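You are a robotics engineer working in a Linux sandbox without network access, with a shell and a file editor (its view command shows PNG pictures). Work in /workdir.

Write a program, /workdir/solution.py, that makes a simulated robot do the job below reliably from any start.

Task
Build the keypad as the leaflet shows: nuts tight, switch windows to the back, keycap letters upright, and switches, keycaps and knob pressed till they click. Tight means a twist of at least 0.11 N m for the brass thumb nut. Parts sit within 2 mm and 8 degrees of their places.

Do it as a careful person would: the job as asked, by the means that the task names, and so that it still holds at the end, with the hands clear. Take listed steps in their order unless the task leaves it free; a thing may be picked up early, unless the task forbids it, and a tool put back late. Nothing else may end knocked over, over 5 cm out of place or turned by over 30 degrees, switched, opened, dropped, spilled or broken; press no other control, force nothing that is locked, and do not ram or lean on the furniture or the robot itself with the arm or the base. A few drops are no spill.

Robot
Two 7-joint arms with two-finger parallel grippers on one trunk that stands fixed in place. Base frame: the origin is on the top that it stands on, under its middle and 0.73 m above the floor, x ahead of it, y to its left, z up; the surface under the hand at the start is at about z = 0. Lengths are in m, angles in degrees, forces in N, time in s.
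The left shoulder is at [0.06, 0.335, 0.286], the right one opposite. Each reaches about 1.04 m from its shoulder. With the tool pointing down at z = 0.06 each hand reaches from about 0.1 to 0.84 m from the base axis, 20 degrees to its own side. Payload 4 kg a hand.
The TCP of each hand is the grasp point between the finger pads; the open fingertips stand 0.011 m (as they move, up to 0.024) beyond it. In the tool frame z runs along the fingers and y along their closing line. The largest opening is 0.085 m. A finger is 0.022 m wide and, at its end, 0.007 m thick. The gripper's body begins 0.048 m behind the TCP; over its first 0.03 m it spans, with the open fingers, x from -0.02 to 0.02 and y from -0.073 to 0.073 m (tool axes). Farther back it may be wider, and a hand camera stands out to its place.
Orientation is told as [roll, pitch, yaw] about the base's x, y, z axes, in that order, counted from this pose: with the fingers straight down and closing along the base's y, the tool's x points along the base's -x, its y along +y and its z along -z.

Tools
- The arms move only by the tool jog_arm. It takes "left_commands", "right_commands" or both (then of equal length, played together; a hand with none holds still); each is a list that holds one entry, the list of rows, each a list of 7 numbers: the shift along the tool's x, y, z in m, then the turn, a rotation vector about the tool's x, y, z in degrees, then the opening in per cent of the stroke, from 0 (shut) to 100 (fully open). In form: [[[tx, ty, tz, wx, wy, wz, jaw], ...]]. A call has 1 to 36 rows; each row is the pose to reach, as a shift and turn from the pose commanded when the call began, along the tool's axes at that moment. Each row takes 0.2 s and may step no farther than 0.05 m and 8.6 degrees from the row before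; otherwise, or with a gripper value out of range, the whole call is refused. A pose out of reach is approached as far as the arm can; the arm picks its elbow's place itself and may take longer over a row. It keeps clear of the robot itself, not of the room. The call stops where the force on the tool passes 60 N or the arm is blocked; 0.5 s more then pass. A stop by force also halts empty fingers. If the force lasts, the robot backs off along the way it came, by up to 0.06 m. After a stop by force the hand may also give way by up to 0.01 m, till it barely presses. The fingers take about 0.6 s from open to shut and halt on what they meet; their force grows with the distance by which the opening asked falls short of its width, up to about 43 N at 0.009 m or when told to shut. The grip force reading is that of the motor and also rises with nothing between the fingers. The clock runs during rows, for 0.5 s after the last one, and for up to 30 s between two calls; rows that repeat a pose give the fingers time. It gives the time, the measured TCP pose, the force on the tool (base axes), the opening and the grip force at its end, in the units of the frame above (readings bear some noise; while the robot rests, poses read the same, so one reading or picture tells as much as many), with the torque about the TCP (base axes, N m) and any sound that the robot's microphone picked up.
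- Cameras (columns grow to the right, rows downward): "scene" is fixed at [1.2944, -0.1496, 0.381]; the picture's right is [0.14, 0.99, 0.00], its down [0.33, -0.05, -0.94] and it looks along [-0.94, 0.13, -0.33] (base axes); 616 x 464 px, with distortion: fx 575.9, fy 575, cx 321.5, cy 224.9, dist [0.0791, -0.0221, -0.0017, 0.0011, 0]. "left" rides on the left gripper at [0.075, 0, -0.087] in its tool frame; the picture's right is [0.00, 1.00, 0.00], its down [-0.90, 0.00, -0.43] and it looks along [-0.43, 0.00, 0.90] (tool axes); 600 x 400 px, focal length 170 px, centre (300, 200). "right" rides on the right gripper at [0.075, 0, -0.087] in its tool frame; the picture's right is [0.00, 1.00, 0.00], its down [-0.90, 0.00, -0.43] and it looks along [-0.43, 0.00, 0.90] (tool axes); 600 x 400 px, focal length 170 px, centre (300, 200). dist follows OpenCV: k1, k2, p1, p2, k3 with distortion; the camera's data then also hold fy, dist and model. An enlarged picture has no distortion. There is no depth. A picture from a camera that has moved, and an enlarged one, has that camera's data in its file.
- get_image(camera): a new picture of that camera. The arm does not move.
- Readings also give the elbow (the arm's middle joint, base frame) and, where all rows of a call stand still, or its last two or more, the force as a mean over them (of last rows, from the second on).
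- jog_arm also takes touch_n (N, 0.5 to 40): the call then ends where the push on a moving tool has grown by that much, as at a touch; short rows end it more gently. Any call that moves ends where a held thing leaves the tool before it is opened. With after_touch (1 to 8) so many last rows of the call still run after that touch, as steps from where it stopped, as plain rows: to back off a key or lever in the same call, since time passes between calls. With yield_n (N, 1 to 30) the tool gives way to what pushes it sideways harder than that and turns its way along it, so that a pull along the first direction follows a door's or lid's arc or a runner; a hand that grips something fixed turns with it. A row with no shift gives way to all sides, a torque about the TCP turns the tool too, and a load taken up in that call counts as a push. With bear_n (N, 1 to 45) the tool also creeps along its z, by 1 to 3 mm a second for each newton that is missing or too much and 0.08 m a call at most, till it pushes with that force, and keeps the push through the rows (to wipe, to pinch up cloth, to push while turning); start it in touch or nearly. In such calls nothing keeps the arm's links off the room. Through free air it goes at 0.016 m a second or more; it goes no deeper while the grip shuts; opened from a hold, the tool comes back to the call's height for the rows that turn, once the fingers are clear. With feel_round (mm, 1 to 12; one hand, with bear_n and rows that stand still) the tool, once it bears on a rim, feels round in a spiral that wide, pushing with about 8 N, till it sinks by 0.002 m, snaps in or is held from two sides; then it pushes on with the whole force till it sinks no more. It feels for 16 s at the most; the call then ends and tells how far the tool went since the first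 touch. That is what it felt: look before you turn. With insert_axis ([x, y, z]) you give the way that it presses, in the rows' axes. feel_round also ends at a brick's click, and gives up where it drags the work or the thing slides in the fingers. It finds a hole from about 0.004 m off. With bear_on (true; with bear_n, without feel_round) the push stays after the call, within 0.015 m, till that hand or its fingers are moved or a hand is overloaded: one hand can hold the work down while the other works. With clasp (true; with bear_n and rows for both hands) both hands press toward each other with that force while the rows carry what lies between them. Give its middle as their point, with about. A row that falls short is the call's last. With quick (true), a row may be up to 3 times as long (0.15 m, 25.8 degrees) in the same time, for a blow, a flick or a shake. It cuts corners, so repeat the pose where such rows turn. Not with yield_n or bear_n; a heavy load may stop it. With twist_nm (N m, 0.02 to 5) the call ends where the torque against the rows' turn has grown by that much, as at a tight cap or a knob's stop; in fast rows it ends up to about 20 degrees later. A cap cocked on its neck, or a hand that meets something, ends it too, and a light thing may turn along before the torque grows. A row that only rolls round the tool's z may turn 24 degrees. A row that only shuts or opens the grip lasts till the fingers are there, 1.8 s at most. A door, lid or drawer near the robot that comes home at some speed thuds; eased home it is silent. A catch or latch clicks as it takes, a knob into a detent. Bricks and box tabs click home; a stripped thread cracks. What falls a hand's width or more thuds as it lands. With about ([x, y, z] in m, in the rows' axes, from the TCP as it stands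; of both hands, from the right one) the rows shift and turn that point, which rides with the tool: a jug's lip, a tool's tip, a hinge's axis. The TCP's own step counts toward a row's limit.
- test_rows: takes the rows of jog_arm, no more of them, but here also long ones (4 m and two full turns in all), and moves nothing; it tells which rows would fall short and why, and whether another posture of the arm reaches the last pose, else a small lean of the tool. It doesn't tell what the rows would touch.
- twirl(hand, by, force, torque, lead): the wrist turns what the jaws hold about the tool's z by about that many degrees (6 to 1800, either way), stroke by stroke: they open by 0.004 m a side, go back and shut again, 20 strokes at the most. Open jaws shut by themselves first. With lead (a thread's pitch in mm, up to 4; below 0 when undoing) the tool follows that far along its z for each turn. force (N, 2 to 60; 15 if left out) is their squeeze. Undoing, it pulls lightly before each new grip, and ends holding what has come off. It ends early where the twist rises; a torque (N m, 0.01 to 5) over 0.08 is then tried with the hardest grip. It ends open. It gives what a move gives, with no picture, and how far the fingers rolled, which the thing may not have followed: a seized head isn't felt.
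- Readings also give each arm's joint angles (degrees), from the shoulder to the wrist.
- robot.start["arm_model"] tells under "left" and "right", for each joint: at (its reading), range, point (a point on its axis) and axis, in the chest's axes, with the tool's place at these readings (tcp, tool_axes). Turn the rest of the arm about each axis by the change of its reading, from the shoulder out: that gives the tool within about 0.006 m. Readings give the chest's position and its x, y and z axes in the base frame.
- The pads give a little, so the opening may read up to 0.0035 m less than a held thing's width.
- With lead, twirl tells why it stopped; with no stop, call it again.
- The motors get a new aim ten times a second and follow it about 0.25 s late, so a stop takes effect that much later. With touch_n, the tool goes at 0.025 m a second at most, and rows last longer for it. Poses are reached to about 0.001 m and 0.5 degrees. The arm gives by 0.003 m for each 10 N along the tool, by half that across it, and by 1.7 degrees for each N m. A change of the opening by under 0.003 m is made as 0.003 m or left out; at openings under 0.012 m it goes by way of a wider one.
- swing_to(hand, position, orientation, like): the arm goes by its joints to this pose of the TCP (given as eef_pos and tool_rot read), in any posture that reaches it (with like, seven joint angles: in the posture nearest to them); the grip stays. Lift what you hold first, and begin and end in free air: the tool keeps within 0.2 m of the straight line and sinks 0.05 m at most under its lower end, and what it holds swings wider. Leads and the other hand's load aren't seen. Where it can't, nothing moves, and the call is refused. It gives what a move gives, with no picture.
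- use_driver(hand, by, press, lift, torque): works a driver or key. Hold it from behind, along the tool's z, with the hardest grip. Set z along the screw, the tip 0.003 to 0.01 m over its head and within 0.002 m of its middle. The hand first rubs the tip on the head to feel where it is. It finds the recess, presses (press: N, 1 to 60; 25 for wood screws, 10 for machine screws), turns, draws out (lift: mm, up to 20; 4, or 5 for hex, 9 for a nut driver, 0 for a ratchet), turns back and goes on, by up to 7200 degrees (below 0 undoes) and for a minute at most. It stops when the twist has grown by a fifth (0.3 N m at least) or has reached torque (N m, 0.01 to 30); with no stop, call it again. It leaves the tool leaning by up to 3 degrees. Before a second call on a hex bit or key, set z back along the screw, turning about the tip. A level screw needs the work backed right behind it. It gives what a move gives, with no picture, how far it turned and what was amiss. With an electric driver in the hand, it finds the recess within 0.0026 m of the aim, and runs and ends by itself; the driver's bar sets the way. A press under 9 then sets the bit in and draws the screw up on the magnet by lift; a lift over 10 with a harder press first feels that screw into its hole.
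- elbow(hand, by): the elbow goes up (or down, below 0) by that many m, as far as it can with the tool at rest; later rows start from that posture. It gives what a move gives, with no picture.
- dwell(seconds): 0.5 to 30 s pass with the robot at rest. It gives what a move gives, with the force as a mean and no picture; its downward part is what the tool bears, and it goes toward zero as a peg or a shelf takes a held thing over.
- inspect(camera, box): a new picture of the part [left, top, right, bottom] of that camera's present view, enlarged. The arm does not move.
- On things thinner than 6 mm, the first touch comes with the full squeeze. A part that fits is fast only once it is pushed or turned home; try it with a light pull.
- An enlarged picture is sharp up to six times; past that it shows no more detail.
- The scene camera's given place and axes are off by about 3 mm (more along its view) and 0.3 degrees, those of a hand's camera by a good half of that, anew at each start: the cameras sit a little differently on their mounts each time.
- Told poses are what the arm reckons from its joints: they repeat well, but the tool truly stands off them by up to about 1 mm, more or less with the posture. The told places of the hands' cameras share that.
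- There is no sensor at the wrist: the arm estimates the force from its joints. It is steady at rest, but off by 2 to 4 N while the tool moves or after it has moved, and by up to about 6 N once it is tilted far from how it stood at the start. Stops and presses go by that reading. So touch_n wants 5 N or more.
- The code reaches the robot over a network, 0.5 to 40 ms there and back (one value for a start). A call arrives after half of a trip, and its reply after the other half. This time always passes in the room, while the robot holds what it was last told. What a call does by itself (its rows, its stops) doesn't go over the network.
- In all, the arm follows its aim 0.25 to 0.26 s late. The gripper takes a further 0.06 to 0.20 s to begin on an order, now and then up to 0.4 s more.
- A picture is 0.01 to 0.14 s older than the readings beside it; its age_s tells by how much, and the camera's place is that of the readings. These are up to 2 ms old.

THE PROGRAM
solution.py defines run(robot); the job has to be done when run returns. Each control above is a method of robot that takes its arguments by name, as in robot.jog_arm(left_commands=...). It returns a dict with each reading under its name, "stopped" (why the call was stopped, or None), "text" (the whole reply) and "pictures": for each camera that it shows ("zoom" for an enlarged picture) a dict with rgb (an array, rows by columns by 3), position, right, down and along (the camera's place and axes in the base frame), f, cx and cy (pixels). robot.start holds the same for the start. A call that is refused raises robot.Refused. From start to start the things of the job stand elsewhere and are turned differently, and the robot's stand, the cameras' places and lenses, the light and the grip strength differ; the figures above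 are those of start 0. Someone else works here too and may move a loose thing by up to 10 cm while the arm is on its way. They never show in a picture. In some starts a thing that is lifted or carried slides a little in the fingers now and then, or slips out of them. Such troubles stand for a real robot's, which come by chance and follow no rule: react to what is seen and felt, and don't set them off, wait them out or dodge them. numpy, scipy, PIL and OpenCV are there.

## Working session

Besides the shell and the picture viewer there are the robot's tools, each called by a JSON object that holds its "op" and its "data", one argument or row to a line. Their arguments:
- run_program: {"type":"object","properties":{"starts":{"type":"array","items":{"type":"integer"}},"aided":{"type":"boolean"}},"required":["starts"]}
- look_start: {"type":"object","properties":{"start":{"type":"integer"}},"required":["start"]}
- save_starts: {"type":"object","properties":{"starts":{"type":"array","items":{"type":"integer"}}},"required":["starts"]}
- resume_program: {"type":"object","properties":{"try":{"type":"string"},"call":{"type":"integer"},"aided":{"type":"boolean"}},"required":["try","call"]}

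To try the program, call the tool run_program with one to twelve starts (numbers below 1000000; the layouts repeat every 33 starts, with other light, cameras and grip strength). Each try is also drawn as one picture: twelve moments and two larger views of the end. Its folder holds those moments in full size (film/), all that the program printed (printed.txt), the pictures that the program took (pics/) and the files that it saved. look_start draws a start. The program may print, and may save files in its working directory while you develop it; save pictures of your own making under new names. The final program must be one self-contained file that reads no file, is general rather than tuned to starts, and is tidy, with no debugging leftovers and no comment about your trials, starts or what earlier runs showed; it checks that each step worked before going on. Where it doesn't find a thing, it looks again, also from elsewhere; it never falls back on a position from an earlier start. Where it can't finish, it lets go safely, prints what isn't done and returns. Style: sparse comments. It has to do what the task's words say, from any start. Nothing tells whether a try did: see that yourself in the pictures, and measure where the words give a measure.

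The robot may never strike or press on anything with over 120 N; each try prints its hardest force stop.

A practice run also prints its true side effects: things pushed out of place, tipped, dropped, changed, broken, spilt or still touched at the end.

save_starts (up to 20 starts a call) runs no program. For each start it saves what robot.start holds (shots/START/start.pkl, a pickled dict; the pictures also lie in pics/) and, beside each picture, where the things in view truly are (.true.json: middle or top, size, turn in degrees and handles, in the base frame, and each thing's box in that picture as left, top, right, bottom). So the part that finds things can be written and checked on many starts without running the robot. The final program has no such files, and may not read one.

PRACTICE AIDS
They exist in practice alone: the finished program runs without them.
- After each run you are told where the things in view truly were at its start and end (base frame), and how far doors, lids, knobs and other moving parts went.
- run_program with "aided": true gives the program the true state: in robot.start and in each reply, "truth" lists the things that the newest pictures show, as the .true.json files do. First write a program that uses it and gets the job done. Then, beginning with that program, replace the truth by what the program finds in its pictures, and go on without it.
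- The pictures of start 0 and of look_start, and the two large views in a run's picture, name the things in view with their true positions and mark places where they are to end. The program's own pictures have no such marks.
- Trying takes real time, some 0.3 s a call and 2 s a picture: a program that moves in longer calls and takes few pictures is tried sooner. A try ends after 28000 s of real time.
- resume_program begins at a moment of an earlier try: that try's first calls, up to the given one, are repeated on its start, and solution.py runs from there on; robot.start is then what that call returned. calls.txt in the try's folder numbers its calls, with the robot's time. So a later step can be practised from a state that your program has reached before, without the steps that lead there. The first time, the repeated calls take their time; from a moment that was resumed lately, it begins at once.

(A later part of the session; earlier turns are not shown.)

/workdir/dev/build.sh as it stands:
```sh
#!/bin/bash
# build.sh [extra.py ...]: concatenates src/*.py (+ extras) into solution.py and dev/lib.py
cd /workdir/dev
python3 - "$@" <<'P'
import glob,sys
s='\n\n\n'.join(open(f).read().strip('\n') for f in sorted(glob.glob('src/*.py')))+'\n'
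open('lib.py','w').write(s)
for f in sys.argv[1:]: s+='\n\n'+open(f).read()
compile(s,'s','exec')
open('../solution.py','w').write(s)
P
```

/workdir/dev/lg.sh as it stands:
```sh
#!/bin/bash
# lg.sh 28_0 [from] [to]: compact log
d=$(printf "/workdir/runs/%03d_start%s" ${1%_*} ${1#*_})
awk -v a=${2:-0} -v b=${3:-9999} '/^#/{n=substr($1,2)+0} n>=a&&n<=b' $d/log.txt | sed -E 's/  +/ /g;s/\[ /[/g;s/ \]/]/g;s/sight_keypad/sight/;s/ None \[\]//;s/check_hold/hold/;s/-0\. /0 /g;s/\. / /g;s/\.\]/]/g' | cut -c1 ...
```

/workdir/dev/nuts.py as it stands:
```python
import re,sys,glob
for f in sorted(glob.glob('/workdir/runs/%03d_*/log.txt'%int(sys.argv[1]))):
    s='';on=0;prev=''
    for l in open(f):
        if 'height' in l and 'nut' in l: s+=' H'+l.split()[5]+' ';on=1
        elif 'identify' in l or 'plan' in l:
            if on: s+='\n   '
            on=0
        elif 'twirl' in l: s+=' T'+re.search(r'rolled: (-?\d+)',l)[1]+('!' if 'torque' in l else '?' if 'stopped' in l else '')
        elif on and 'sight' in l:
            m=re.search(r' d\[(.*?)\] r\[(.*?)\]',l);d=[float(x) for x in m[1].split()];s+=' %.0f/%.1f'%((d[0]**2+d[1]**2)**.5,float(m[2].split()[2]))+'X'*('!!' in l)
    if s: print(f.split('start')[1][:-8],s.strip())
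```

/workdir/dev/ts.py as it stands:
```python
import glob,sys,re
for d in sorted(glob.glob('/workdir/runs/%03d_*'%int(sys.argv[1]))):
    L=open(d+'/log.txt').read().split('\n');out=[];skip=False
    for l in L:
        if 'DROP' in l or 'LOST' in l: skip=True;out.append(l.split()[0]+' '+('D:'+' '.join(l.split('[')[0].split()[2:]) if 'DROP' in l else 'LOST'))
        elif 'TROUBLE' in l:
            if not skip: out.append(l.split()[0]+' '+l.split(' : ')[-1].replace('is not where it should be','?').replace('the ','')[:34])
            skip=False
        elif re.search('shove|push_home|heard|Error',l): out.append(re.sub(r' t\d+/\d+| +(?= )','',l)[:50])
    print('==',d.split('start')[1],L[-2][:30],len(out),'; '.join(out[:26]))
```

{"op": "run_program", "data": {
  "starts": [204,205,209,210,211,212,213,214,215,216]
}}

```text
start 204: the program ran to its end; ended at 1466 s after 984 calls; force stops 0; side effects: none; picture: runs/037_start204/film.png
truly, at the start (base frame, m): keypad base middle [0.24, 0.149, 0.016], turned 165.0 degrees; keypad circuit board middle [0.284, 0.342, 0.01], turned -82.0 degrees; switch plate middle [0.428, 0.339, 0.019], turned -81.0 degrees; brass thumb nut middle [0.089, 0.187, 0.006], turned 84.0 degrees; brass thumb nut middle [0.428, 0.148, 0.006], turned -151.0 degrees; yellow key switch middle [0.452, 0.036, 0.009], turned -29.0 degrees; red key switch middle [0.184, -0.312, 0.009], turned 8.0 degrees; green key switch middle [0.316, 0.028, 0.009], turned 62.0 degrees; blue key switch middle [0.442, -0.219, 0.009], turned -8.0 degrees; purple key switch middle [0.425, 0.09, 0.009], turned 95.0 degrees; yellow keycap middle [0.106, 0.04, 0.005], turned -169.0 degrees; red keycap middle [0.453, -0.068, 0.005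], turned 86.0 degrees; green keycap middle [0.151, 0.034, 0.005], turned 40.0 degrees; blue keycap middle [0.137, -0.105, 0.005], turned -20.0 degrees; purple keycap middle [0.226, -0.09, 0.005], turned 145.0 degrees; volume knob middle [0.103, 0.233, 0.008], turned 82.0 degrees
truly, at the end (base frame, m): keypad base middle [0.277, 0.119, 0.016], turned 178.0 degrees; keypad circuit board middle [0.277, 0.119, 0.024], turned 178.0 degrees; switch plate middle [0.276, 0.119, 0.018], turned 178.0 degrees; brass thumb nut middle [0.198, 0.113, 0.027], turned 54.0 degrees; brass thumb nut middle [0.354, 0.108, 0.027], turned -150.0 degrees; yellow key switch middle [0.275, 0.128, 0.022], turned 178.0 degrees; red key switch middle [0.274, 0.109, 0.022], turned 178.0 degrees; purple key switch middle [0.224, 0.13, 0.022], turned 178.0 degrees; yellow keycap middle [0.275, 0.128, 0.033], turned 178.0 degrees; red keycap middle [0.274, 0.109, 0.033], turned 178.0 degrees; green keycap middle [0.294, 0.128, 0.033], turned 178.0 degrees; blue keycap middle [0.256, 0.129, 0.033], turned 178.0 degrees; purple keycap middle [0.224, 0.13, 0.033], turned 178.0 degrees; volume knob middle [0.323, 0.117, 0.031], turned 104.0 degrees; black parts block middle [0.291, -0.102, 0.007], turned -93.0 degrees; board rest middle [0.385, 0.345, 0.008], turned -81.0 degrees
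NOT DONE []

start 205: the program ran to its end; ended at 1116 s after 826 calls; force stops 0; side effects: none; picture: runs/037_start205/film.png
truly, at the start (base frame, m): keypad base middle [0.492, -0.06, 0.016], turned 4.0 degrees; keypad circuit board middle [0.234, -0.148, 0.01], turned -21.0 degrees; switch plate middle [0.211, 0.034, 0.019], turned 26.0 degrees; brass thumb nut middle [0.333, -0.052, 0.006], turned 109.0 degrees; brass thumb nut middle [0.465, 0.002, 0.006], turned -146.0 degrees; yellow key switch middle [0.817, 0.132, 0.009], turned 92.0 degrees; red key switch middle [0.653, 0.14, 0.009], turned 153.0 degrees; green key switch middle [0.876, -0.071, 0.009], turned -168.0 degrees; blue key switch middle [0.403, 0.132, 0.009], turned -83.0 degrees; purple key switch middle [0.524, 0.049, 0.009], turned 115.0 degrees; yellow keycap middle [0.459, 0.088, 0.005], turned 97.0 degrees; red keycap middle [0.658, -0.173, 0.005], turned -162.0 degrees; green keycap middle [0.569, 0.033, 0.005], turned 79.0 degrees; blue keycap middle [0.639, 0.072, 0.019], turned -49.0 degrees; purple keycap middle [0.687, 0.058, 0.019], turned 49.0 degrees; volume knob middle [0.488, -0.237, 0.008], turned 158.0 degrees
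truly, at the end (base frame, m): keypad base middle [0.487, -0.06, 0.016], turned 0.0 degrees; keypad circuit board middle [0.487, -0.06, 0.024], turned 0.0 degrees; switch plate middle [0.487, -0.06, 0.018], turned 0.0 degrees; brass thumb nut middle [0.565, -0.052, 0.027], turned 138.0 degrees; brass thumb nut middle [0.409, -0.052, 0.027], turned -174.0 degrees; yellow key switch middle [0.489, -0.07, 0.022], turned 0.0 degrees; red key switch middle [0.489, -0.051, 0.022], turned 0.0 degrees; green key switch middle [0.47, -0.07, 0.022], turned 0.0 degrees; blue key switch middle [0.508, -0.07, 0.022], turned 0.0 degrees; purple key switch middle [0.54, -0.07, 0.022], turned 0.0 degrees; yellow keycap middle [0.489, -0.07, 0.033], turned 0.0 degrees; red keycap middle [0.489, -0.051, 0.033], turned 0.0 degrees; green keycap middle [0.47, -0.07, 0.033], turned 0.0 degrees; blue keycap middle [0.508, -0.07, 0.033], turned 0.0 degrees; purple keycap middle [0.54, -0.07, 0.033], turned 0.0 degrees; volume knob middle [0.441, -0.06, 0.031], turned -125.0 degrees
NOT DONE []

start 209: the program ran to its end; ended at 1041 s after 700 calls; force stops 0; side effects: none; picture: runs/037_start209/film.png
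truly, at the start (base frame, m): keypad base middle [0.479, -0.104, 0.016], turned -82.0 degrees; keypad circuit board middle [0.223, -0.159, 0.01], turned -54.0 degrees; switch plate middle [0.27, 0.107, 0.019], turned -9.0 degrees; brass thumb nut middle [0.136, 0.024, 0.006], turned -50.0 degrees; brass thumb nut middle [0.456, 0.098, 0.006], turned 70.0 degrees; yellow key switch middle [0.701, 0.069, 0.009], turned 141.0 degrees; red key switch middle [0.822, -0.067, 0.009], turned 103.0 degrees; green key switch middle [0.823, 0.068, 0.009], turned 20.0 degrees; blue key switch middle [0.469, 0.143, 0.009], turned 177.0 degrees; purple key switch middle [0.699, -0.132, 0.009], turned 84.0 degrees; yellow keycap middle [0.566, -0.03, 0.005], turned 41.0 degrees; red keycap middle [0.604, -0.107, 0.005], turned 38.0 degrees; green keycap middle [0.485, 0.03, 0.005], turned -51.0 degrees; blue keycap middle [0.769, 0.137, 0.005], turned -69.0 degrees; purple keycap middle [0.648, -0.153, 0.005], turned -14.0 degrees; volume knob middle [0.396, -0.03, 0.008], turned 74.0 degrees
truly, at the end (base frame, m): keypad base middle [0.48, -0.101, 0.016], turned -87.0 degrees; keypad circuit board middle [0.48, -0.102, 0.024], turned -87.0 degrees; switch plate middle [0.48, -0.102, 0.018], turned -87.0 degrees; brass thumb nut middle [0.484, -0.023, 0.027], turned -154.0 degrees; brass thumb nut middle [0.492, -0.179, 0.027], turned -36.0 degrees; yellow key switch middle [0.471, -0.104, 0.022], turned -87.0 degrees; red key switch middle [0.49, -0.103, 0.022], turned -87.0 degrees; blue key switch middle [0.472, -0.123, 0.022], turned -88.0 degrees; purple key switch middle [0.473, -0.155, 0.022], turned -87.0 degrees; yellow keycap middle [0.471, -0.104, 0.033],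 turned -87.0 degrees; red keycap middle [0.49, -0.103, 0.033], turned -87.0 degrees; green keycap middle [0.47, -0.085, 0.033], turned -87.0 degrees; blue keycap middle [0.472, -0.123, 0.033], turned -87.0 degrees; purple keycap middle [0.473, -0.155, 0.033], turned -87.0 degrees; volume knob middle [0.478, -0.056, 0.031], turned 62.0 degrees; board rest middle [0.25, 0.068, 0.008], turned -9.0 degrees
NOT DONE []

start 210: the program ran to its end; ended at 900 s after 631 calls; force stops 0; side effects: none; picture: runs/037_start210/film.png
truly, at the start (base frame, m): keypad base middle [0.343, 0.079, 0.016], turned 9.0 degrees; keypad circuit board middle [0.244, 0.35, 0.019], turned 59.0 degrees; switch plate middle [0.379, 0.296, 0.019], turned -113.0 degrees; brass thumb nut middle [0.204, 0.22, 0.006], turned -114.0 degrees; brass thumb nut middle [0.241, 0.173, 0.006], turned -18.0 degrees; yellow key switch middle [0.455, -0.026, 0.009], turned 85.0 degrees; red key switch middle [0.37, -0.052, 0.009], turned -145.0 degrees; green key switch middle [0.174, -0.224, 0.009], turned 159.0 degrees; blue key switch middle [0.428, -0.255, 0.009], turned -59.0 degrees; purple key switch middle [0.363, 0.163, 0.009], turned 103.0 degrees; yellow keycap middle [0.322, -0.271, 0.019], turned -110.0 degrees; red keycap middle [0.425, -0.207, 0.005], turned -24.0 degrees; green keycap middle [0.128, 0.193, 0.005], turned 165.0 degrees; blue keycap middle [0.221, -0.069, 0.005], turned -111.0 degrees; purple keycap middle [0.404, -0.099, 0.005], turned -117.0 degrees; volume knob middle [0.142, -0.029, 0.008], turned 7.0 degrees
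truly, at the end (base frame, m): keypad base middle [0.348, 0.08, 0.016], turned 5.0 degrees; keypad circuit board middle [0.348, 0.081, 0.024], turned 5.0 degrees; switch plate middle [0.348, 0.08, 0.018], turned 5.0 degrees; brass thumb nut middle [0.27, 0.082, 0.027], turned -149.0 degrees; brass thumb nut middle [0.425, 0.095, 0.027], turned -48.0 degrees; yellow key switch middle [0.351, 0.071, 0.022], turned 5.0 degrees; green key switch middle [0.332, 0.069, 0.022], turned 5.0 degrees; blue key switch middle [0.37, 0.073, 0.022], turned 5.0 degrees; purple key switch middle [0.402, 0.075, 0.022], turned 5.0 degrees; yellow keycap middle [0.351, 0.071, 0.033], turned 5.0 degrees; red keycap middle [0.35, 0.09, 0.033], turned 5.0 degrees; green keycap middle [0.332, 0.069, 0.033], turned 5.0 degrees; blue keycap middle [0.37, 0.073, 0.033], turned 5.0 degrees; purple keycap middle [0.402, 0.075, 0.033], turned 5.0 degrees; volume knob middle [0.303, 0.077, 0.031], turned 54.0 degrees; keypad leaflet middle [0.598, 0.066, 0.133], turned -83.0 degrees
NOT DONE []

start 211: the program ran to its end; ended at 1238 s after 869 calls; force stops 0; side effects: none; picture: runs/037_start211/film.png
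truly, at the start (base frame, m): keypad base middle [0.26, 0.079, 0.016], turned -125.0 degrees; keypad circuit board middle [0.192, 0.462, 0.01], turned -134.0 degrees; switch plate middle [0.433, 0.297, 0.019], turned -81.0 degrees; brass thumb nut middle [0.37, 0.414, 0.006], turned 93.0 degrees; brass thumb nut middle [0.406, 0.024, 0.006], turned -168.0 degrees; yellow key switch middle [0.227, -0.142, 0.009], turned 18.0 degrees; red key switch middle [0.148, -0.117, 0.009], turned 175.0 degrees; green key switch middle [0.444, -0.229, 0.009], turned 111.0 degrees; blue key switch middle [0.219, -0.071, 0.008], turned 16.0 degrees; purple key switch middle [0.459, 0.157, 0.009], turned 22.0 degrees; yellow keycap middle [0.401, -0.228, 0.005], turned -101.0 degrees; red keycap middle [0.319, -0.259, 0.019], turned 120.0 degrees; green keycap middle [0.157, 0.181, 0.005], turned 25.0 degrees; blue keycap middle [0.079, -0.059, 0.005], turned -118.0 degrees; purple keycap middle [0.174, -0.212, 0.005], turned -114.0 degrees; volume knob middle [0.318, 0.198, 0.008], turned -98.0 degrees
truly, at the end (base frame, m): keypad base middle [0.253, 0.075, 0.016], turned -134.0 degrees; keypad circuit board middle [0.253, 0.075, 0.024], turned -134.0 degrees; switch plate middle [0.253, 0.075, 0.018], turned -134.0 degrees; brass thumb nut middle [0.312, 0.126, 0.027], turned -1.0 degrees; brass thumb nut middle [0.205, 0.013, 0.027], turned 164.0 degrees; yellow key switch middle [0.245, 0.08, 0.022], turned -134.0 degrees; red key switch middle [0.259, 0.067, 0.022], turned -134.0 degrees; green key switch middle [0.258, 0.094, 0.022], turned -134.0 degrees; blue key switch middle [0.232, 0.066, 0.022], turned -134.0 degrees; purple key switch middle [0.21, 0.043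, 0.022], turned -134.0 degrees; yellow keycap middle [0.245, 0.08, 0.033], turned -133.0 degrees; red keycap middle [0.259, 0.067, 0.033], turned -134.0 degrees; green keycap middle [0.258, 0.094, 0.033], turned -133.0 degrees; blue keycap middle [0.232, 0.066, 0.033], turned -133.0 degrees; purple keycap middle [0.21, 0.043, 0.033], turned -134.0 degrees; volume knob middle [0.285, 0.108, 0.031], turned -54.0 degrees
NOT DONE []

start 212: the program ran to its end; ended at 1178 s after 829 calls; force stops 0; side effects: none; picture: runs/037_start212/film.png
truly, at the start (base frame, m): keypad base middle [0.456, 0.017, 0.016], turned -176.0 degrees; keypad circuit board middle [0.142, -0.097, 0.01], turned -86.0 degrees; switch plate middle [0.265, 0.146, 0.019], turned -12.0 degrees; brass thumb nut middle [0.245, -0.208, 0.006], turned 73.0 degrees; brass thumb nut middle [0.406, -0.075, 0.006], turned 50.0 degrees; yellow key switch middle [0.519, -0.099, 0.009], turned 83.0 degrees; red key switch middle [0.636, -0.111, 0.009], turned -81.0 degrees; green key switch middle [0.572, -0.013, 0.009], turned -144.0 degrees; blue key switch middle [0.898, -0.049, 0.009], turned 60.0 degrees; purple key switch middle [0.442, -0.136, 0.009], turned 44.0 degrees; yellow keycap middle [0.563, -0.082, 0.005], turned -117.0 degrees; red keycap middle [0.793, 0.026, 0.019], turned -114.0 degrees; green keycap middle [0.599, 0.12, 0.005], turned 104.0 degrees; blue keycap middle [0.829, 0.184, 0.005], turned 85.0 degrees; purple keycap middle [0.58, 0.173, 0.005], turned -88.0 degrees; volume knob middle [0.468, -0.093, 0.008], turned 137.0 degrees
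truly, at the end (base frame, m): keypad base middle [0.459, 0.014, 0.016], turned 180.0 degrees; keypad circuit board middle [0.459, 0.014, 0.024], turned 180.0 degrees; switch plate middle [0.459, 0.014, 0.018], turned 180.0 degrees; brass thumb nut middle [0.537, 0.006, 0.027], turned 99.0 degrees; brass thumb nut middle [0.381, 0.007, 0.027], turned 51.0 degrees; yellow key switch middle [0.457, 0.024, 0.022], turned 180.0 degrees; red key switch middle [0.457, 0.005, 0.022], turned 180.0 degrees; green key switch middle [0.476, 0.024, 0.022], turned 180.0 degrees; purple key switch middle [0.406, 0.024, 0.022], turned 180.0 degrees; yellow keycap middle [0.457, 0.024, 0.033], turned -180.0 degrees; red keycap middle [0.457, 0.005, 0.033], turned -180.0 degrees; green keycap middle [0.476, 0.024, 0.033], turned 180.0 degrees; blue keycap middle [0.438, 0.024, 0.033], turned -180.0 degrees; purple keycap middle [0.406, 0.024, 0.033], turned -180.0 degrees; volume knob middle [0.505, 0.014, 0.031], turned 135.0 degrees; board rest middle [0.243, 0.108, 0.008], turned -12.0 degrees
NOT DONE []

start 213: the program ran to its end; ended at 1185 s after 776 calls; force stops 0; side effects: none; picture: runs/037_start213/film.png
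truly, at the start (base frame, m): keypad base middle [0.289, -0.106, 0.016], turned 0.0 degrees; keypad circuit board middle [0.125, 0.167, 0.01], turned 131.0 degrees; switch plate middle [0.337, 0.091, 0.019], turned -89.0 degrees; brass thumb nut middle [0.089, -0.123, 0.006], turned 95.0 degrees; yellow key switch middle [0.353, -0.445, 0.009], turned -147.0 degrees; red key switch middle [0.254, -0.218, 0.009], turned 171.0 degrees; green key switch middle [0.328, -0.36, 0.009], turned 82.0 degrees; blue key switch middle [0.403, 0.014, 0.009], turned -126.0 degrees; purple key switch middle [0.324, -0.301, 0.009], turned -169.0 degrees; yellow keycap middle [0.076, -0.25, 0.005], turned 24.0 degrees; red keycap middle [0.345, -0.186, 0.005], turned 71.0 degrees; green keycap middle [0.135, -0.091, 0.005], turned -111.0 degrees; blue keycap middle [0.189, -0.359, 0.019], turned 49.0 degrees; volume knob middle [0.357, 0.231, 0.008], turned 3.0 degrees; keypad leaflet middle [0.547, -0.222, 0.133], turned -94.0 degrees; black parts block middle [0.237, -0.365, 0.007], turned -83.0 degrees
truly, at the end (base frame, m): keypad base middle [0.298, -0.113, 0.016], turned -6.0 degrees; keypad circuit board middle [0.298, -0.113, 0.024], turned -6.0 degrees; switch plate middle [0.298, -0.113, 0.018], turned -7.0 degrees; brass thumb nut middle [0.222, -0.096, 0.027], turned 14.0 degrees; yellow key switch middle [0.299, -0.123, 0.022], turned -7.0 degrees; red key switch middle [0.301, -0.104, 0.022], turned -7.0 degrees; green key switch middle [0.28, -0.121, 0.022], turned -7.0 degrees; blue key switch middle [0.318, -0.125, 0.022], turned -7.0 degrees; purple key switch middle [0.35, -0.129, 0.022], turned -7.0 degrees; yellow keycap middle [0.299, -0.123, 0.033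], turned -7.0 degrees; red keycap middle [0.301, -0.104, 0.033], turned -7.0 degrees; green keycap middle [0.28, -0.121, 0.033], turned -7.0 degrees; blue keycap middle [0.318, -0.125, 0.033], turned -7.0 degrees; purple keycap middle [0.35, -0.129, 0.033], turned -7.0 degrees; volume knob middle [0.253, -0.108, 0.031], turned -69.0 degrees; board rest middle [0.295, 0.103, 0.008], turned -89.0 degrees
NOT DONE []

start 214: the program ran to its end; ended at 1257 s after 876 calls; force stops 0; side effects: none; picture: runs/037_start214/film.png
truly, at the start (base frame, m): keypad base middle [0.602, -0.02, 0.016], turned -120.0 degrees; keypad circuit board middle [0.923, 0.074, 0.018], turned 11.0 degrees; switch plate middle [0.853, -0.054, 0.019], turned 170.0 degrees; brass thumb nut middle [0.879, 0.148, 0.006], turned 106.0 degrees; brass thumb nut middle [0.618, 0.181, 0.006], turned 137.0 degrees; yellow key switch middle [0.177, 0.07, 0.009], turned 171.0 degrees; red key switch middle [0.209, -0.004, 0.009], turned 166.0 degrees; green key switch middle [0.373, -0.09, 0.009], turned -103.0 degrees; blue key switch middle [0.711, 0.149, 0.009], turned -5.0 degrees; purple key switch middle [0.611, 0.144, 0.009], turned 23.0 degrees; yellow keycap middle [0.499, -0.036, 0.005], turned 48.0 degrees; red keycap middle [0.453, 0.153, 0.005], turned -102.0 degrees; green keycap middle [0.727, 0.08, 0.005], turned 105.0 degrees; blue keycap middle [0.233, -0.063, 0.005], turned -100.0 degrees; purple keycap middle [0.548, -0.147, 0.005], turned -109.0 degrees; volume knob middle [0.627, -0.147, 0.008], turned -88.0 degrees
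truly, at the end (base frame, m): keypad base middle [0.606, -0.009, 0.016], turned -129.0 degrees; keypad circuit board middle [0.606, -0.009, 0.024], turned -129.0 degrees; switch plate middle [0.606, -0.009, 0.018], turned -129.0 degrees; brass thumb nut middle [0.662, 0.046, 0.027], turned -9.0 degrees; brass thumb nut middle [0.563, -0.074, 0.027], turned 70.0 degrees; yellow key switch middle [0.598, -0.005, 0.022], turned -129.0 degrees; red key switch middle [0.612, -0.017, 0.022], turned -129.0 degrees; green key switch middle [0.61, 0.01, 0.022], turned -129.0 degrees; blue key switch middle [0.586, -0.019, 0.022], turned -129.0 degrees; purple key switch middle [0.565, -0.044, 0.022], turned -129.0 degrees; yellow keycap middle [0.598, -0.005, 0.033], turned -129.0 degrees; red keycap middle [0.612, -0.017, 0.033], turned -129.0 degrees; green keycap middle [0.61, 0.01, 0.033], turned -129.0 degrees; blue keycap middle [0.586, -0.019, 0.033], turned -129.0 degrees; purple keycap middle [0.565, -0.044, 0.033], turned -129.0 degrees; volume knob middle [0.635, 0.027, 0.031], turned -107.0 degrees
NOT DONE []

start 215: the program ran to its end; ended at 1376 s after 953 calls; force stops 0; side effects: none; picture: runs/037_start215/film.png
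truly, at the start (base frame, m): keypad base middle [0.319, 0.108, 0.016], turned -25.0 degrees; keypad circuit board middle [0.186, 0.427, 0.01], turned 80.0 degrees; switch plate middle [0.413, 0.282, 0.019], turned -97.0 degrees; brass thumb nut middle [0.252, 0.199, 0.006], turned -156.0 degrees; brass thumb nut middle [0.455, 0.412, 0.006], turned -177.0 degrees; yellow key switch middle [0.282, -0.376, 0.009], turned 100.0 degrees; red key switch middle [0.317, -0.025, 0.009], turned 61.0 degrees; green key switch middle [0.248, -0.082, 0.007], turned 89.0 degrees; blue key switch middle [0.369, -0.24, 0.009], turned -24.0 degrees; purple key switch middle [0.388, -0.187, 0.009], turned 101.0 degrees; yellow keycap middle [0.457, -0.031, 0.005], turned -169.0 degrees; red keycap middle [0.451, 0.136, 0.005], turned 11.0 degrees; green keycap middle [0.198, 0.196, 0.005], turned -152.0 degrees; blue keycap middle [0.438, -0.216, 0.005], turned -111.0 degrees; purple keycap middle [0.343, -0.142, 0.019], turned -100.0 degrees; volume knob middle [0.003, 0.226, 0.008], turned -74.0 degrees
truly, at the end (base frame, m): keypad base middle [0.341, 0.067, 0.016], turned -24.0 degrees; keypad circuit board middle [0.341, 0.067, 0.024], turned -24.0 degrees; switch plate middle [0.341, 0.067, 0.018], turned -24.0 degrees; brass thumb nut middle [0.273, 0.107, 0.027], turned 166.0 degrees; brass thumb nut middle [0.415, 0.042, 0.027], turned 72.0 degrees; yellow key switch middle [0.339, 0.058, 0.022], turned -24.0 degrees; red key switch middle [0.347, 0.075, 0.022], turned -24.0 degrees; green key switch middle [0.321, 0.066, 0.022], turned -24.0 degrees; yellow keycap middle [0.339, 0.058, 0.033], turned -24.0 degrees; red keycap middle [0.347, 0.075, 0.033], turned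 -24.0 degrees; green keycap middle [0.321, 0.066, 0.033], turned -24.0 degrees; blue keycap middle [0.356, 0.05, 0.033], turned -24.0 degrees; purple keycap middle [0.385, 0.037, 0.033], turned -24.0 degrees; volume knob middle [0.299, 0.086, 0.031], turned -50.0 degrees; keypad leaflet middle [0.597, 0.06, 0.133], turned -90.0 degrees; board rest middle [0.373, 0.301, 0.008], turned -97.0 degrees
NOT DONE []

start 216: the program ran to its end; ended at 1106 s after 800 calls; force stops 0; side effects: none; picture: runs/037_start216/film.png
truly, at the start (base frame, m): keypad base middle [0.43, 0.076, 0.016], turned -102.0 degrees; keypad circuit board middle [0.196, -0.137, 0.01], turned 167.0 degrees; switch plate middle [0.229, 0.148, 0.019], turned 1.0 degrees; brass thumb nut middle [0.514, -0.013, 0.006], turned -9.0 degrees; brass thumb nut middle [0.398, -0.27, 0.006], turned -150.0 degrees; yellow key switch middle [0.939, -0.038, 0.009], turned 17.0 degrees; red key switch middle [0.905, 0.085, 0.009], turned 49.0 degrees; green key switch middle [0.549, -0.004, 0.009], turned -33.0 degrees; blue key switch middle [0.612, -0.139, 0.009], turned -160.0 degrees; purple key switch middle [0.579, 0.075, 0.009], turned 146.0 degrees; yellow keycap middle [0.914, -0.137, 0.005], turned -56.0 degrees; red keycap middle [0.568, 0.153, 0.005], turned 149.0 degrees; green keycap middle [0.519, -0.075, 0.005], turned -150.0 degrees; blue keycap middle [0.633, 0.159, 0.005], turned -92.0 degrees; purple keycap middle [0.661, -0.057, 0.019], turned -43.0 degrees; volume knob middle [0.556, -0.156, 0.008], turned -1.0 degrees
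truly, at the end (base frame, m): keypad base middle [0.443, 0.11, 0.016], turned -117.0 degrees; keypad circuit board middle [0.443, 0.11, 0.024], turned -117.0 degrees; switch plate middle [0.443, 0.11, 0.018], turned -117.0 degrees; brass thumb nut middle [0.414, 0.037, 0.027], turned -63.0 degrees; brass thumb nut middle [0.486, 0.175, 0.027], turned 154.0 degrees; yellow key switch middle [0.434, 0.112, 0.022], turned -117.0 degrees; red key switch middle [0.451, 0.104, 0.022], turned -117.0 degrees; green key switch middle [0.443, 0.129, 0.022], turned -117.0 degrees; blue key switch middle [0.425, 0.095, 0.022], turned -117.0 degrees; purple key switch middle [0.411, 0.067, 0.022], turned -117.0 degrees; yellow keycap middle [0.434, 0.112, 0.033], turned -117.0 degrees; red keycap middle [0.451, 0.104, 0.033], turned -117.0 degrees; green keycap middle [0.443, 0.129, 0.033], turned -117.0 degrees; blue keycap middle [0.425, 0.095, 0.033], turned -117.0 degrees; purple keycap middle [0.411, 0.067, 0.033], turned -117.0 degrees; volume knob middle [0.464, 0.151, 0.031], turned 55.0 degrees
NOT DONE []
```

```bash
cd /workdir/dev; python3 ts.py 37; bash build.sh; cmp ../solution.py snap/36.py && echo same; ls /workdir/runs/037_start213 | head -20; cat dbg.py | head -70
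```

```text
== 204 The keypad is built. 8 #151 LOST; #172 LOST; #196 LOST; #209 shove plate [307.8 63.8 0. ] y-180 t0 ; #209 no hand can take plate; #926 LOST; #945 right arm has no free way; #946 right arm has no free way
== 205 The keypad is built. 1 #710 jog err [ 0.2 0.1 -2.4] F [-3.3 -0.73 -4.6 ] 
== 209 The keypad is built. 0 
== 210 The keypad is built. 0 
== 211 The keypad is built. 1 #488 push_home right nut True 
== 212 The keypad is built. 3 #645 LOST; #667 LOST; #721 LOST
== 213 The keypad is built. 4 #234 keypad is not where it was; #271 push_home left nut True ; #389 LOST; #433 LOST
== 214 The keypad is built. 2 #439 green switch ?; #826 knob ?
== 215 The keypad is built. 10 #103 board ?; #167 LOST; #220 LOST; #620 LOST; #807 LOST; #875 right arm has no free way; #876 right arm has no free way; #877 right arm has no free way; #878 right arm has no free way; #885 knob ?
== 216 The keypad is built. 1 #741 keypad is not where it was
same
calls.txt
cases.pkl
film
film.png
log.txt
o103.jpg
o103h.jpg
o108.jpg
o114.jpg
o121.jpg
o131.jpg
o136.jpg
o143.jpg
o143h.jpg
o146.jpg
o149.jpg
o154.jpg
o158.jpg
o163.jpg
o167.jpg
OUT=''
_fit=fit
LAST={}
def fit(shape,guess,views,*a,**k):
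    r=_fit(shape,guess,views,*a,**k)
    if not(LAST and LAST['views'] is views and LAST['shape'] is shape and LAST['ag']>r[1]): LAST.update(shape=shape,guess=guess,views=views,T=r[0],ag=r[1],screens=k.get('screens',()))
    return r
def hook(cls,name,after):
    f=getattr(cls,name)
    def g(s,*a,**k):
        t0=time.process_time();r=None
        try: r=f(s,*a,**k);return r
        except Trouble as e: r=e;raise
        finally:
            try: msg=after(s,r,*a)
            except Exception as e: msg='?'+repr(e)
            if name in('locate','identify','review','check_hold','sight_keypad','height') and LAST: overlay(OUT+'o%d%s'%(s.robot.n,'h'*(name=='height')))
            if msg is not None: print('#%d t%.0f/%.0f'%(s.robot.n,s.arms[0].readings['clock'],time.time()-T0),name,msg,'!! %s'%r if isinstance(r,Trouble) else '','cpu%.0f'%(time.process_time()-t0) if time.process_time()-t0>4 else '')
    setattr(cls,name,g)
def fitmsg(R=np.eye(3)):
    L=LAST;m=L['shape'].middle
    return 'ag%.2f d%s r%s'%(L['ag'],np.round(R.T@(apply(L['T'],m)-apply(L['guess'],m))/MM,1),np.round(np.degrees(R.T@rotvec(L['T']@inv(L['guess']))),1))
def pz(T): return '%s y%.0f t%.0f'%(np.round(T[:3,3]/MM,1),heading(T),angle(T[:3,2],Z)) if T is not None else 'None'
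def st(r): return '%s c%.1f lean%.0f pitch%.0f tip%s'%(r.arm.name[0],r.cost,angle((r.at@r.grip)[:3,2],-Z),angle(r.grip[:3,2],-Z),np.round(apply(r.grip,fingertip(r.width)*Z)/MM,1)) if isinstance(r,Stance) else ''
hook(Finder,'survey',lambda s,r:'%d spots'%len(s.spots))
hook(Finder,'locate',lambda s,r,p,v:p.name+' '+pz(r))
hook(Finder,'identify',lambda s,r,c,pt,v:r[0].name+' '+pz(r[1]) if r else 'nothing %s %s'%(c[0].paint,pt))
hook(Finder,'review',lambda s,r,a,p:p.name+' '+pz(p.at)+' ag%.2f'%LAST['ag'])
hook(Handler,'plan',lambda s,r,p:p.name+' '+st(r))
_ch=Handler.check_hold
def ch(s,a,*x):
    g=a.tool@a.hold;_ch(s,a,*x);T=a.tool@a.hold;LAST.update(shape=a.load.detail,guess=g,T=T,ag=_fit(a.load.detail,T,LAST['views'],[.01]*6)[1])
Handler.check_hold=ch
hook(Handler,'check_hold',lambda s,r,a,*_:'w%.1f '%(a.opening/MM)+fitmsg(a.tool[:3,:3]))
hook(Builder,'height',lambda s,r,a,p:p.name+' %.2f '%(r/MM)+fitmsg())
hook(Builder,'poke',lambda s,r,t,*_:st(t))
_ti=Arm.tighten
def ti(s,d):
    r=_ti(s,d);print('#%d'%s.robot.n,'  twirl',[l[:70] for l in s.robot.log[-2][2]['text'].split('\n') if not l.startswith(('left','right','chest','clock'))]);return r
Arm.tighten=ti
hook(Builder,'awkwardness',lambda s,r,T:'%.1f %s'%(r,pz(T)))
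hook(Handler,'put_aside',lambda s,r,a,*_:'')
hook(Builder,'sight_keypad',lambda s,r,a,*_:pz(s.base.at)+' '+fitmsg())
hook(Builder,'press',lambda s,r,a:'%s F%s'%(r,a.read('contact_force')))
_jog=Arm.jog
def jog(s,poses,*x,**o):
    r=_jog(s,poses,*x,**o)
    if o.get('touch_n')==15 and s.load or r['stopped'] or 'heard' in r['text'] and 'snap' not in r['text']: print('#%d'%s.robot.n,'  jog err',np.round((inv(poses[-1])@s.tool)[:3,3]/MM,1),'F',s.read('contact_force')@s.tool[:3,:3],str(r['stopped'])[:40],[l for l in r['text'].split('\n') if 'heard' in l])
    return r
Arm.jog=jog
def overlay(name,size=520):
    L=LAST;ims=[]
    for v in L['views'][:4]:
        sh,T=L['shape'],L['T'];m=match_edges(sh,T,v,3,L['screens']);ok=(np.abs(edge_terms(sh,T,v,m)[0])<1.5)&(m[3]>.2)
        px=v.project(apply(T,sh.at[m[0]]));c=np.clip(v.project(apply(T,sh.corners)),0,v.size);lo,hi=c.min(0)-25,c.max(0)+25;s=size/(hi-lo).max()
        im=cv2.warpAffine(v.rgb*(.75+.25*v.free[...,None]),np.array([[s,0,-lo[0]*s],[0,s,-lo[1]*s]]),tuple(np.int32((hi-lo)*s)))
        im=np.uint8(np.clip((im/200)**.75*255,0,255))[...,::-1].copy()
        for p,o in zip((px-lo)*s,ok): cv2.circle(im,tuple(np.int32(p*16)),20,(255,255,0) if o else (255,0,255),-1,cv2.LINE_AA,4)
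        ims.append(np.pad(im,((0,size+1-im.shape[0]),(0,0),(0,0))))
    cv2.imwrite(name+'.jpg',np.hstack(ims))
_call=Arm.call
def call(s,*a,**k):
    try: return _call(s,*a,**k)
    except Trouble: print('#%d'%s.robot.n,'LOST in',a[0],'w%.1f'%(s.opening/MM),'z%.0f'%(s.tool[2,3]/MM),'left the tool' in s.readings['text']);raise
Arm.call=call
hook(Builder,'push_home',lambda s,r,p:'%s %s'%(p.name,r))
_ch2=Handler.check_hold
def ch2(s,a,*x):
    _ch2(s,a,*x);T=a.tool@a.hold
    if apart(T,read_letter(a.load,T,LAST['views'][0]))[1]>10: print('#%d'%s.robot.n,'LETTER DIFFERS',a.load.name)
```

View /workdir/runs/037_start213/film.png

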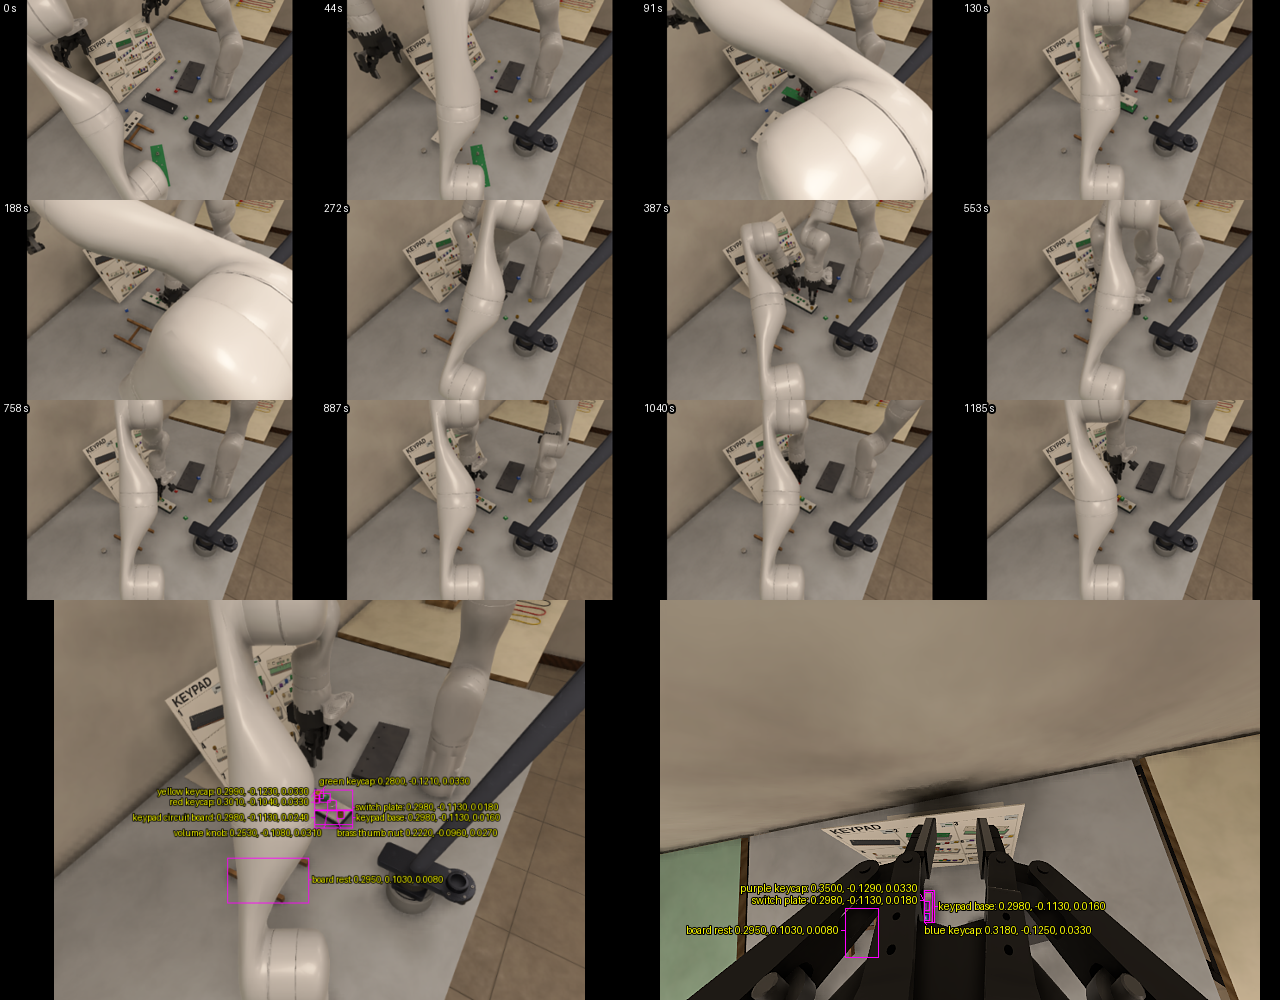

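```bash
cd /workdir/dev; W=130 bash lg.sh 37_213 180 365; echo; W=170 bash lg.sh 37_205 700 722; echo;  W=130 bash lg.sh 37_216 735 760; python3 nuts.py 37
```

```text
#180 t202/228 poke r c1.4 lean15 pitch15 tip[72 -47 6.9] 
#185 t208/232 sight [289.1 -106.4 -0] y0 t0 ag0.91 d[-0.5 0.2 0] r[0 0 -0.1] 
#185 t208/232 height left nut 4.36 ag0.90 d[-0.1 0.1 2.2] r[0.2 -0.1 0] 
#191 t223/272 sight [288.8 -106.4 -0] y-0 t0 ag0.96 d[-0.3 0 0] r[0 0 -0.2] 
#196 t236/307 sight [288.4 -106.2 -0] y0 t0 ag0.94 d[-0.3 0.2 0] r[0 0 0.1] 
#201 t248/340 sight [287.9 -106.4 -0] y-0 t0 ag0.95 d[-0.5 -0.1 0] r[0 0 -0.1] 
#206 t260/371 sight [287.7 -106.1 -0] y0 t0 ag0.93 d[-0.2 0.2 0] r[0 0 0.1] 
#211 t272/405 sight [287.8 -106.1 -0] y-0 t0 ag0.96 d[0.1 0 0] r[0 0 -0] 
#216 t285/441 sight [287.6 -106.3 -0] y-0 t0 ag0.95 d[-0.2 -0.2 0] r[0 0 0] 
#219 twirl ['fingers rolled: 150.0', 'strokes: 2']
#222 t298/482 sight [286.7 -106.3 -0] y0 t0 ag0.95 d[-0.9 0.1 0] r[0 0 0.2] 
#225 twirl ['fingers rolled: 150.0', 'strokes: 2']
#228 t310/525 sight [288.5 -106.3 -0] y-0 t0 ag0.95 d[1.8 0 0] r[0 0 -0.3] 
#231 twirl ['fingers rolled: 150.0', 'strokes: 3']
#234 t332/606 sight [288.5 -106.3 -0] y-0 t0 ag0.47 d[0 -4.7 -0] r[0 0 -3.6] !! the keypad is not where it was 
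#234 TROUBLE left nut : the keypad is not where it was
#242 t341/647 locate plate [290.3 -110.1 15.8] y-5 t0 
#246 t356/659 poke l c3.1 lean30 pitch30 tip[40 -41 8.7] 
#252 t368/667 sight [289.5 -110.5 0] y-5 t0 ag0.98 d[-0.8 -0.4 0] r[0 0 -0.1] 
#252 t368/667 height left nut -0.25 ag0.94 d[-0.1 -0.2 -0.3] r[-0.1 -0.2 -0.1] 
#256 twirl ['fingers rolled: 8.0', 'strokes: 2', 'stopped: the twist at the wrist rose to the torque asked for']
#259 t384/692 sight [287 -111.7 0] y-6 t0 ag1.00 d[-2.5 -1.2 0] r[0 0 -1] 
#264 t387/699 sight [287.7 -111.6 0] y-6 t0 ag0.96 d[0.8 0.1 0] r[0 0 -0] 
#264 t387/699 height left nut 2.90 ag0.87 d[0.2 -0.5 -1.5] r[0 0.1 0.5] 
#270 t402/719 poke l c0.4 lean0 pitch0 tip[0 0 12.7] 
#271 t404/721 push_home left nut True 
#274 t407/724 identify right nut [89.4 -122.6 0] y5 t0 
#274 t407/724 plan right nut l c1.2 lean0 pitch0 tip[0 0 1.5] 
#278 t410/726 review right nut [89.5 -122.9 0] y1 t0 ag0.96 
#283 t417/731 hold w15.6 ag0.88 d[0.3 0.3 0.2] r[0.1 -1.2 0] 
#287 t420/735 sight [289.7 -111.2 0] y-5 t0 ag0.87 d[2 0.5 0] r[0 0 0.3] 
#290 t422/737 hold w15.6 ag0.90 d[0.1 -0.3 0.1] r[-0.1 -0.6 -0] 
#291 jog err [0.2 -0.1 -2.4] F [-0.35 0.91 -6.62]
#297 t430/747 sight [289.9 -111.3 0] y-6 t0 ag0.83 d[0.1 -0.2 0] r[0 0 -0.2] 
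#297 t430/747 height right nut 4.80 ag0.88 d[-0.3 0.2 0.4] r[0.1 -0.1 -0] 
#300 t439/754 poke l c1.1 lean15 pitch15 tip[-72 47 6.8] 
#305 t448/760 sight [290.2 -111.3 0] y-6 t0 ag0.96 d[0.3 0.1 -0] r[0 0 -0] 
#305 t448/760 height right nut 5.35 ag0.90 d[0 0.2 0.9] r[0.1 0 -0.5] 
#311 t464/779 sight [290.8 -111.5 0] y-6 t0 ag0.87 d[0.7 -0.2 -0] r[0 0 -0.2] 
#316 t476/796 sight [291.2 -110.8 0] y-6 t0 ag0.88 d[0.3 0.7 0] r[0 0 0.2] 
#321 t488/811 sight [292 -110.8 0] y-6 t0 ag0.92 d[0.8 0 0] r[0 0 -0.1] 
#326 t500/830 sight [293.5 -111 0] y-6 t0 ag0.92 d[1.5 -0.2 0] r[0 0 -0.3] 
#331 t512/851 sight [294.6 -111.1 0] y-6 t0 ag0.94 d[1.1 -0.1 0] r[0 0 -0.2] 
#336 t524/871 sight [295.4 -110.9 0] y-6 t0 ag0.91 d[0.8 0.2 0] r[0 0 -0.1] 
#341 t536/891 sight [296.2 -110.8 0] y-6 t0 ag0.91 d[0.8 0.1 0] r[0 0 -0] 
#344 twirl ['fingers rolled: 114.0', 'strokes: 3', 'stopped: the twist at the wrist rose to the torque asked for']
#347 t555/926 sight [297.2 -111.3 0] y-7 t0 ag0.93 d[1 -0.5 0] r[0 0 -0.2] 
#352 t558/928 sight [296.6 -111.1 0] y-7 t0 ag0.90 d[-0.6 0.2 0] r[0 0 0] 
#352 t558/928 height right nut -0.16 ag0.92 d[-0.3 0.2 -2.3] r[-0.1 0.1 0.1] 
#357 t566/935 identify green switch [329.1 -360 -0] y82 t0 
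#357 t566/935 plan green switch r c4.1 lean0 pitch0 tip[0 0 8.8] 
#361 t574/941 review green switch [328.7 -359.7 -0] y82 t0 ag0.90 

#702 t954/1333 hold w17.3 ag1.00 d[0.1 0.2 -0.6] r[0 -0.1 0] 
#706 t960/1342 sight [486.5 -61 -0] y0 t0 ag0.89 d[0 0 0] r[0 0 -0] 
#709 t962/1344 hold w17.3 ag0.92 d[-0.1 -0.1 -0.5] r[0 -0.3 -0] 
#710 jog err [0.2 0.1 -2.4] F [-3.3 -0.73 -4.6] None ['heard: snap']
#713 t969/1354 plan blue keycap r c2.5 lean0 pitch0 tip[2.5 0 2.1] 
#717 t975/1357 review blue keycap [637.9 72.1 14] y-49 t0 ag1.00 
#722 t981/1363 hold w17.5 ag0.94 d[-0.1 0.2 -0.9] r[0.1 0 -0] 

#736 jog err [-0.8 -0.2 -5.2] F [-6.47 0.94 -10]
#741 t1039/1513 sight [439 96.3 0] y-112 t0 ag0.26 d[3.5 3.2 -0] r[0 0 -1.3] !! the keypad is not where it was 
#741 TROUBLE knob : the keypad is not where it was
#744 t1044/1521 hold w20.4 ag1.00 d[0.4 0 -2.2] r[0.4 8.1 -0] 
#747 t1051/1527 put_aside 
#752 t1054/1531 locate plate None 
204 H4.44  0/-0.0 H5.27  1/-0.3 1/0.2 0/0.1 0/0.1 0/0.3 0/-0.0 1/0.1 T138! 3/-1.7 0/0.0 H-0.13 
    H5.17  0/-0.1 H4.85  0/0.1 1/0.0 0/0.1 0/0.2 1/0.0 1/-0.0 1/0.1 T111! 2/-1.0 0/0.4 H0.90
205 H4.44  0/-0.0 H4.96  0/0.0 1/-0.2 1/0.2 1/-0.2 1/0.0 1/-0.3 0/0.1 T150 0/-0.1 T11! 2/-1.9 0/-0.0 H0.74 
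    H5.53  1/-0.1 H5.17  2/0.5 1/-0.3 1/0.0 2/-0.2 1/-0.1 2/0.4 2/0.0 T149 0/-0.1 T2! 2/-1.6 0/0.0 H0.04
209 H4.93  1/0.2 H5.02  1/-0.0 1/-0.0 1/-0.0 0/0.1 0/-0.2 1/-0.2 0/-0.1 T144 0/0.0 T31! 4/-2.6 0/-0.1 H-0.20 
    H5.21  1/0.5 H5.29  1/-0.6 0/-0.0 0/-0.2 1/-0.0 0/0.1 1/0.4 0/0.0 T117! 3/-2.2 1/-0.1 H0.58
210 H4.03  1/-0.2 H4.90  1/0.2 1/0.1 1/-0.4 0/0.0 1/-0.1 1/-0.1 1/-0.3 T115! 1/-1.5 0/0.0 H0.26 
    H5.59  0/-0.0 H4.99  1/-0.2 1/-0.2 1/-0.3 0/0.1 0/-0.2 1/-0.0 1/0.1 T114! 2/-1.1 0/-0.0 H-0.22
211 H4.44  0/-0.2 H5.27  1/0.4 1/-0.3 1/-0.2 1/0.2 1/-0.7 1/-0.0 0/-0.1 T132! 4/-4.6 1/-0.1 H0.19 
    H5.71  1/-0.2 H4.40  2/-0.3 0/-0.8 0/-0.9 1/-0.9 1/-0.8 0/-0.7 T150 2/0.7 T150 3/0.1 T111! 2/0.4 0/0.0 H3.20
212 H4.90  0/0.4 H5.32  0/0.0 1/-0.4 1/-0.1 0/-0.1 0/-0.0 0/-0.0 1/-0.3 T110! 1/-1.0 0/-0.0 H0.66 
    H4.96  1/-0.1 H5.12  0/0.1 1/-0.1 1/0.1 0/0.1 1/-0.0 1/0.1 0/-0.2 0/-0.1 T124 0/0.0 T90! 2/-1.8 0/-0.1 H0.51
213 H4.67  1/-0.1 H4.36  0/-0.2 0/0.1 1/-0.1 0/0.1 0/-0.0 0/0.0 T150 1/0.2 T150 2/-0.3 T150 5/-3.6X 1/-0.1 H-0.25  T8! 3/-1.0 1/-0.0 H2.90 
    H4.80  0/-0.0 H5.35  1/-0.2 1/0.2 1/-0.1 2/-0.3 1/-0.2 1/-0.1 1/-0.0 T114! 1/-0.2 1/0.0 H-0.16
214 H4.34  1/0.0 H5.53  2/-0.4 1/-0.7 1/-0.5 1/-0.7 1/-0.2 2/-0.2 1/-0.8 T150 1/0.2 T11! 3/-2.3 0/0.0 H-0.00 
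    H4.92  1/-0.1 H5.28  1/-0.1 0/-0.3 0/-0.4 1/-0.4 1/-0.5 0/-0.4 1/-0.3 1/-0.4 1/-0.4 T116 0/0.0 T116 0/0.1 T11! 1/-0.2 0/0.0 H0.40
215 H4.68  0/-0.2 H4.92  1/0.1 0/0.1 1/-0.2 0/0.1 0/-0.0 0/0.0 1/0.0 T144 0/-0.0 T22! 4/-3.3 0/0.0 H0.24 
    H4.96  0/0.0 H5.02  0/0.1 1/-0.4 1/-0.1 1/-0.1 0/0.0 1/-0.0 1/-0.2 T150 0/-0.3 T11! 1/0.1 0/-0.0 H-0.17
216 H4.55  0/-0.0 H5.06  0/-0.4 2/-0.2 2/-0.4 1/-0.5 2/0.2 0/-0.5 0/-0.2 T150 2/0.2 T12! 1/-1.1 2/-0.1 H-0.13 
    H4.82  1/0.0 H5.16  1/-0.4 1/-0.2 1/-0.1 2/-0.2 3/-0.4 1/-0.3 1/-0.0 1/-0.3 0/0.0 2/-0.3 1/-0.3 T90 0/0.2 T90 1/-0.2 T90 0/0.2 T42! 7/-4.7 2/0.0 H0.58
```

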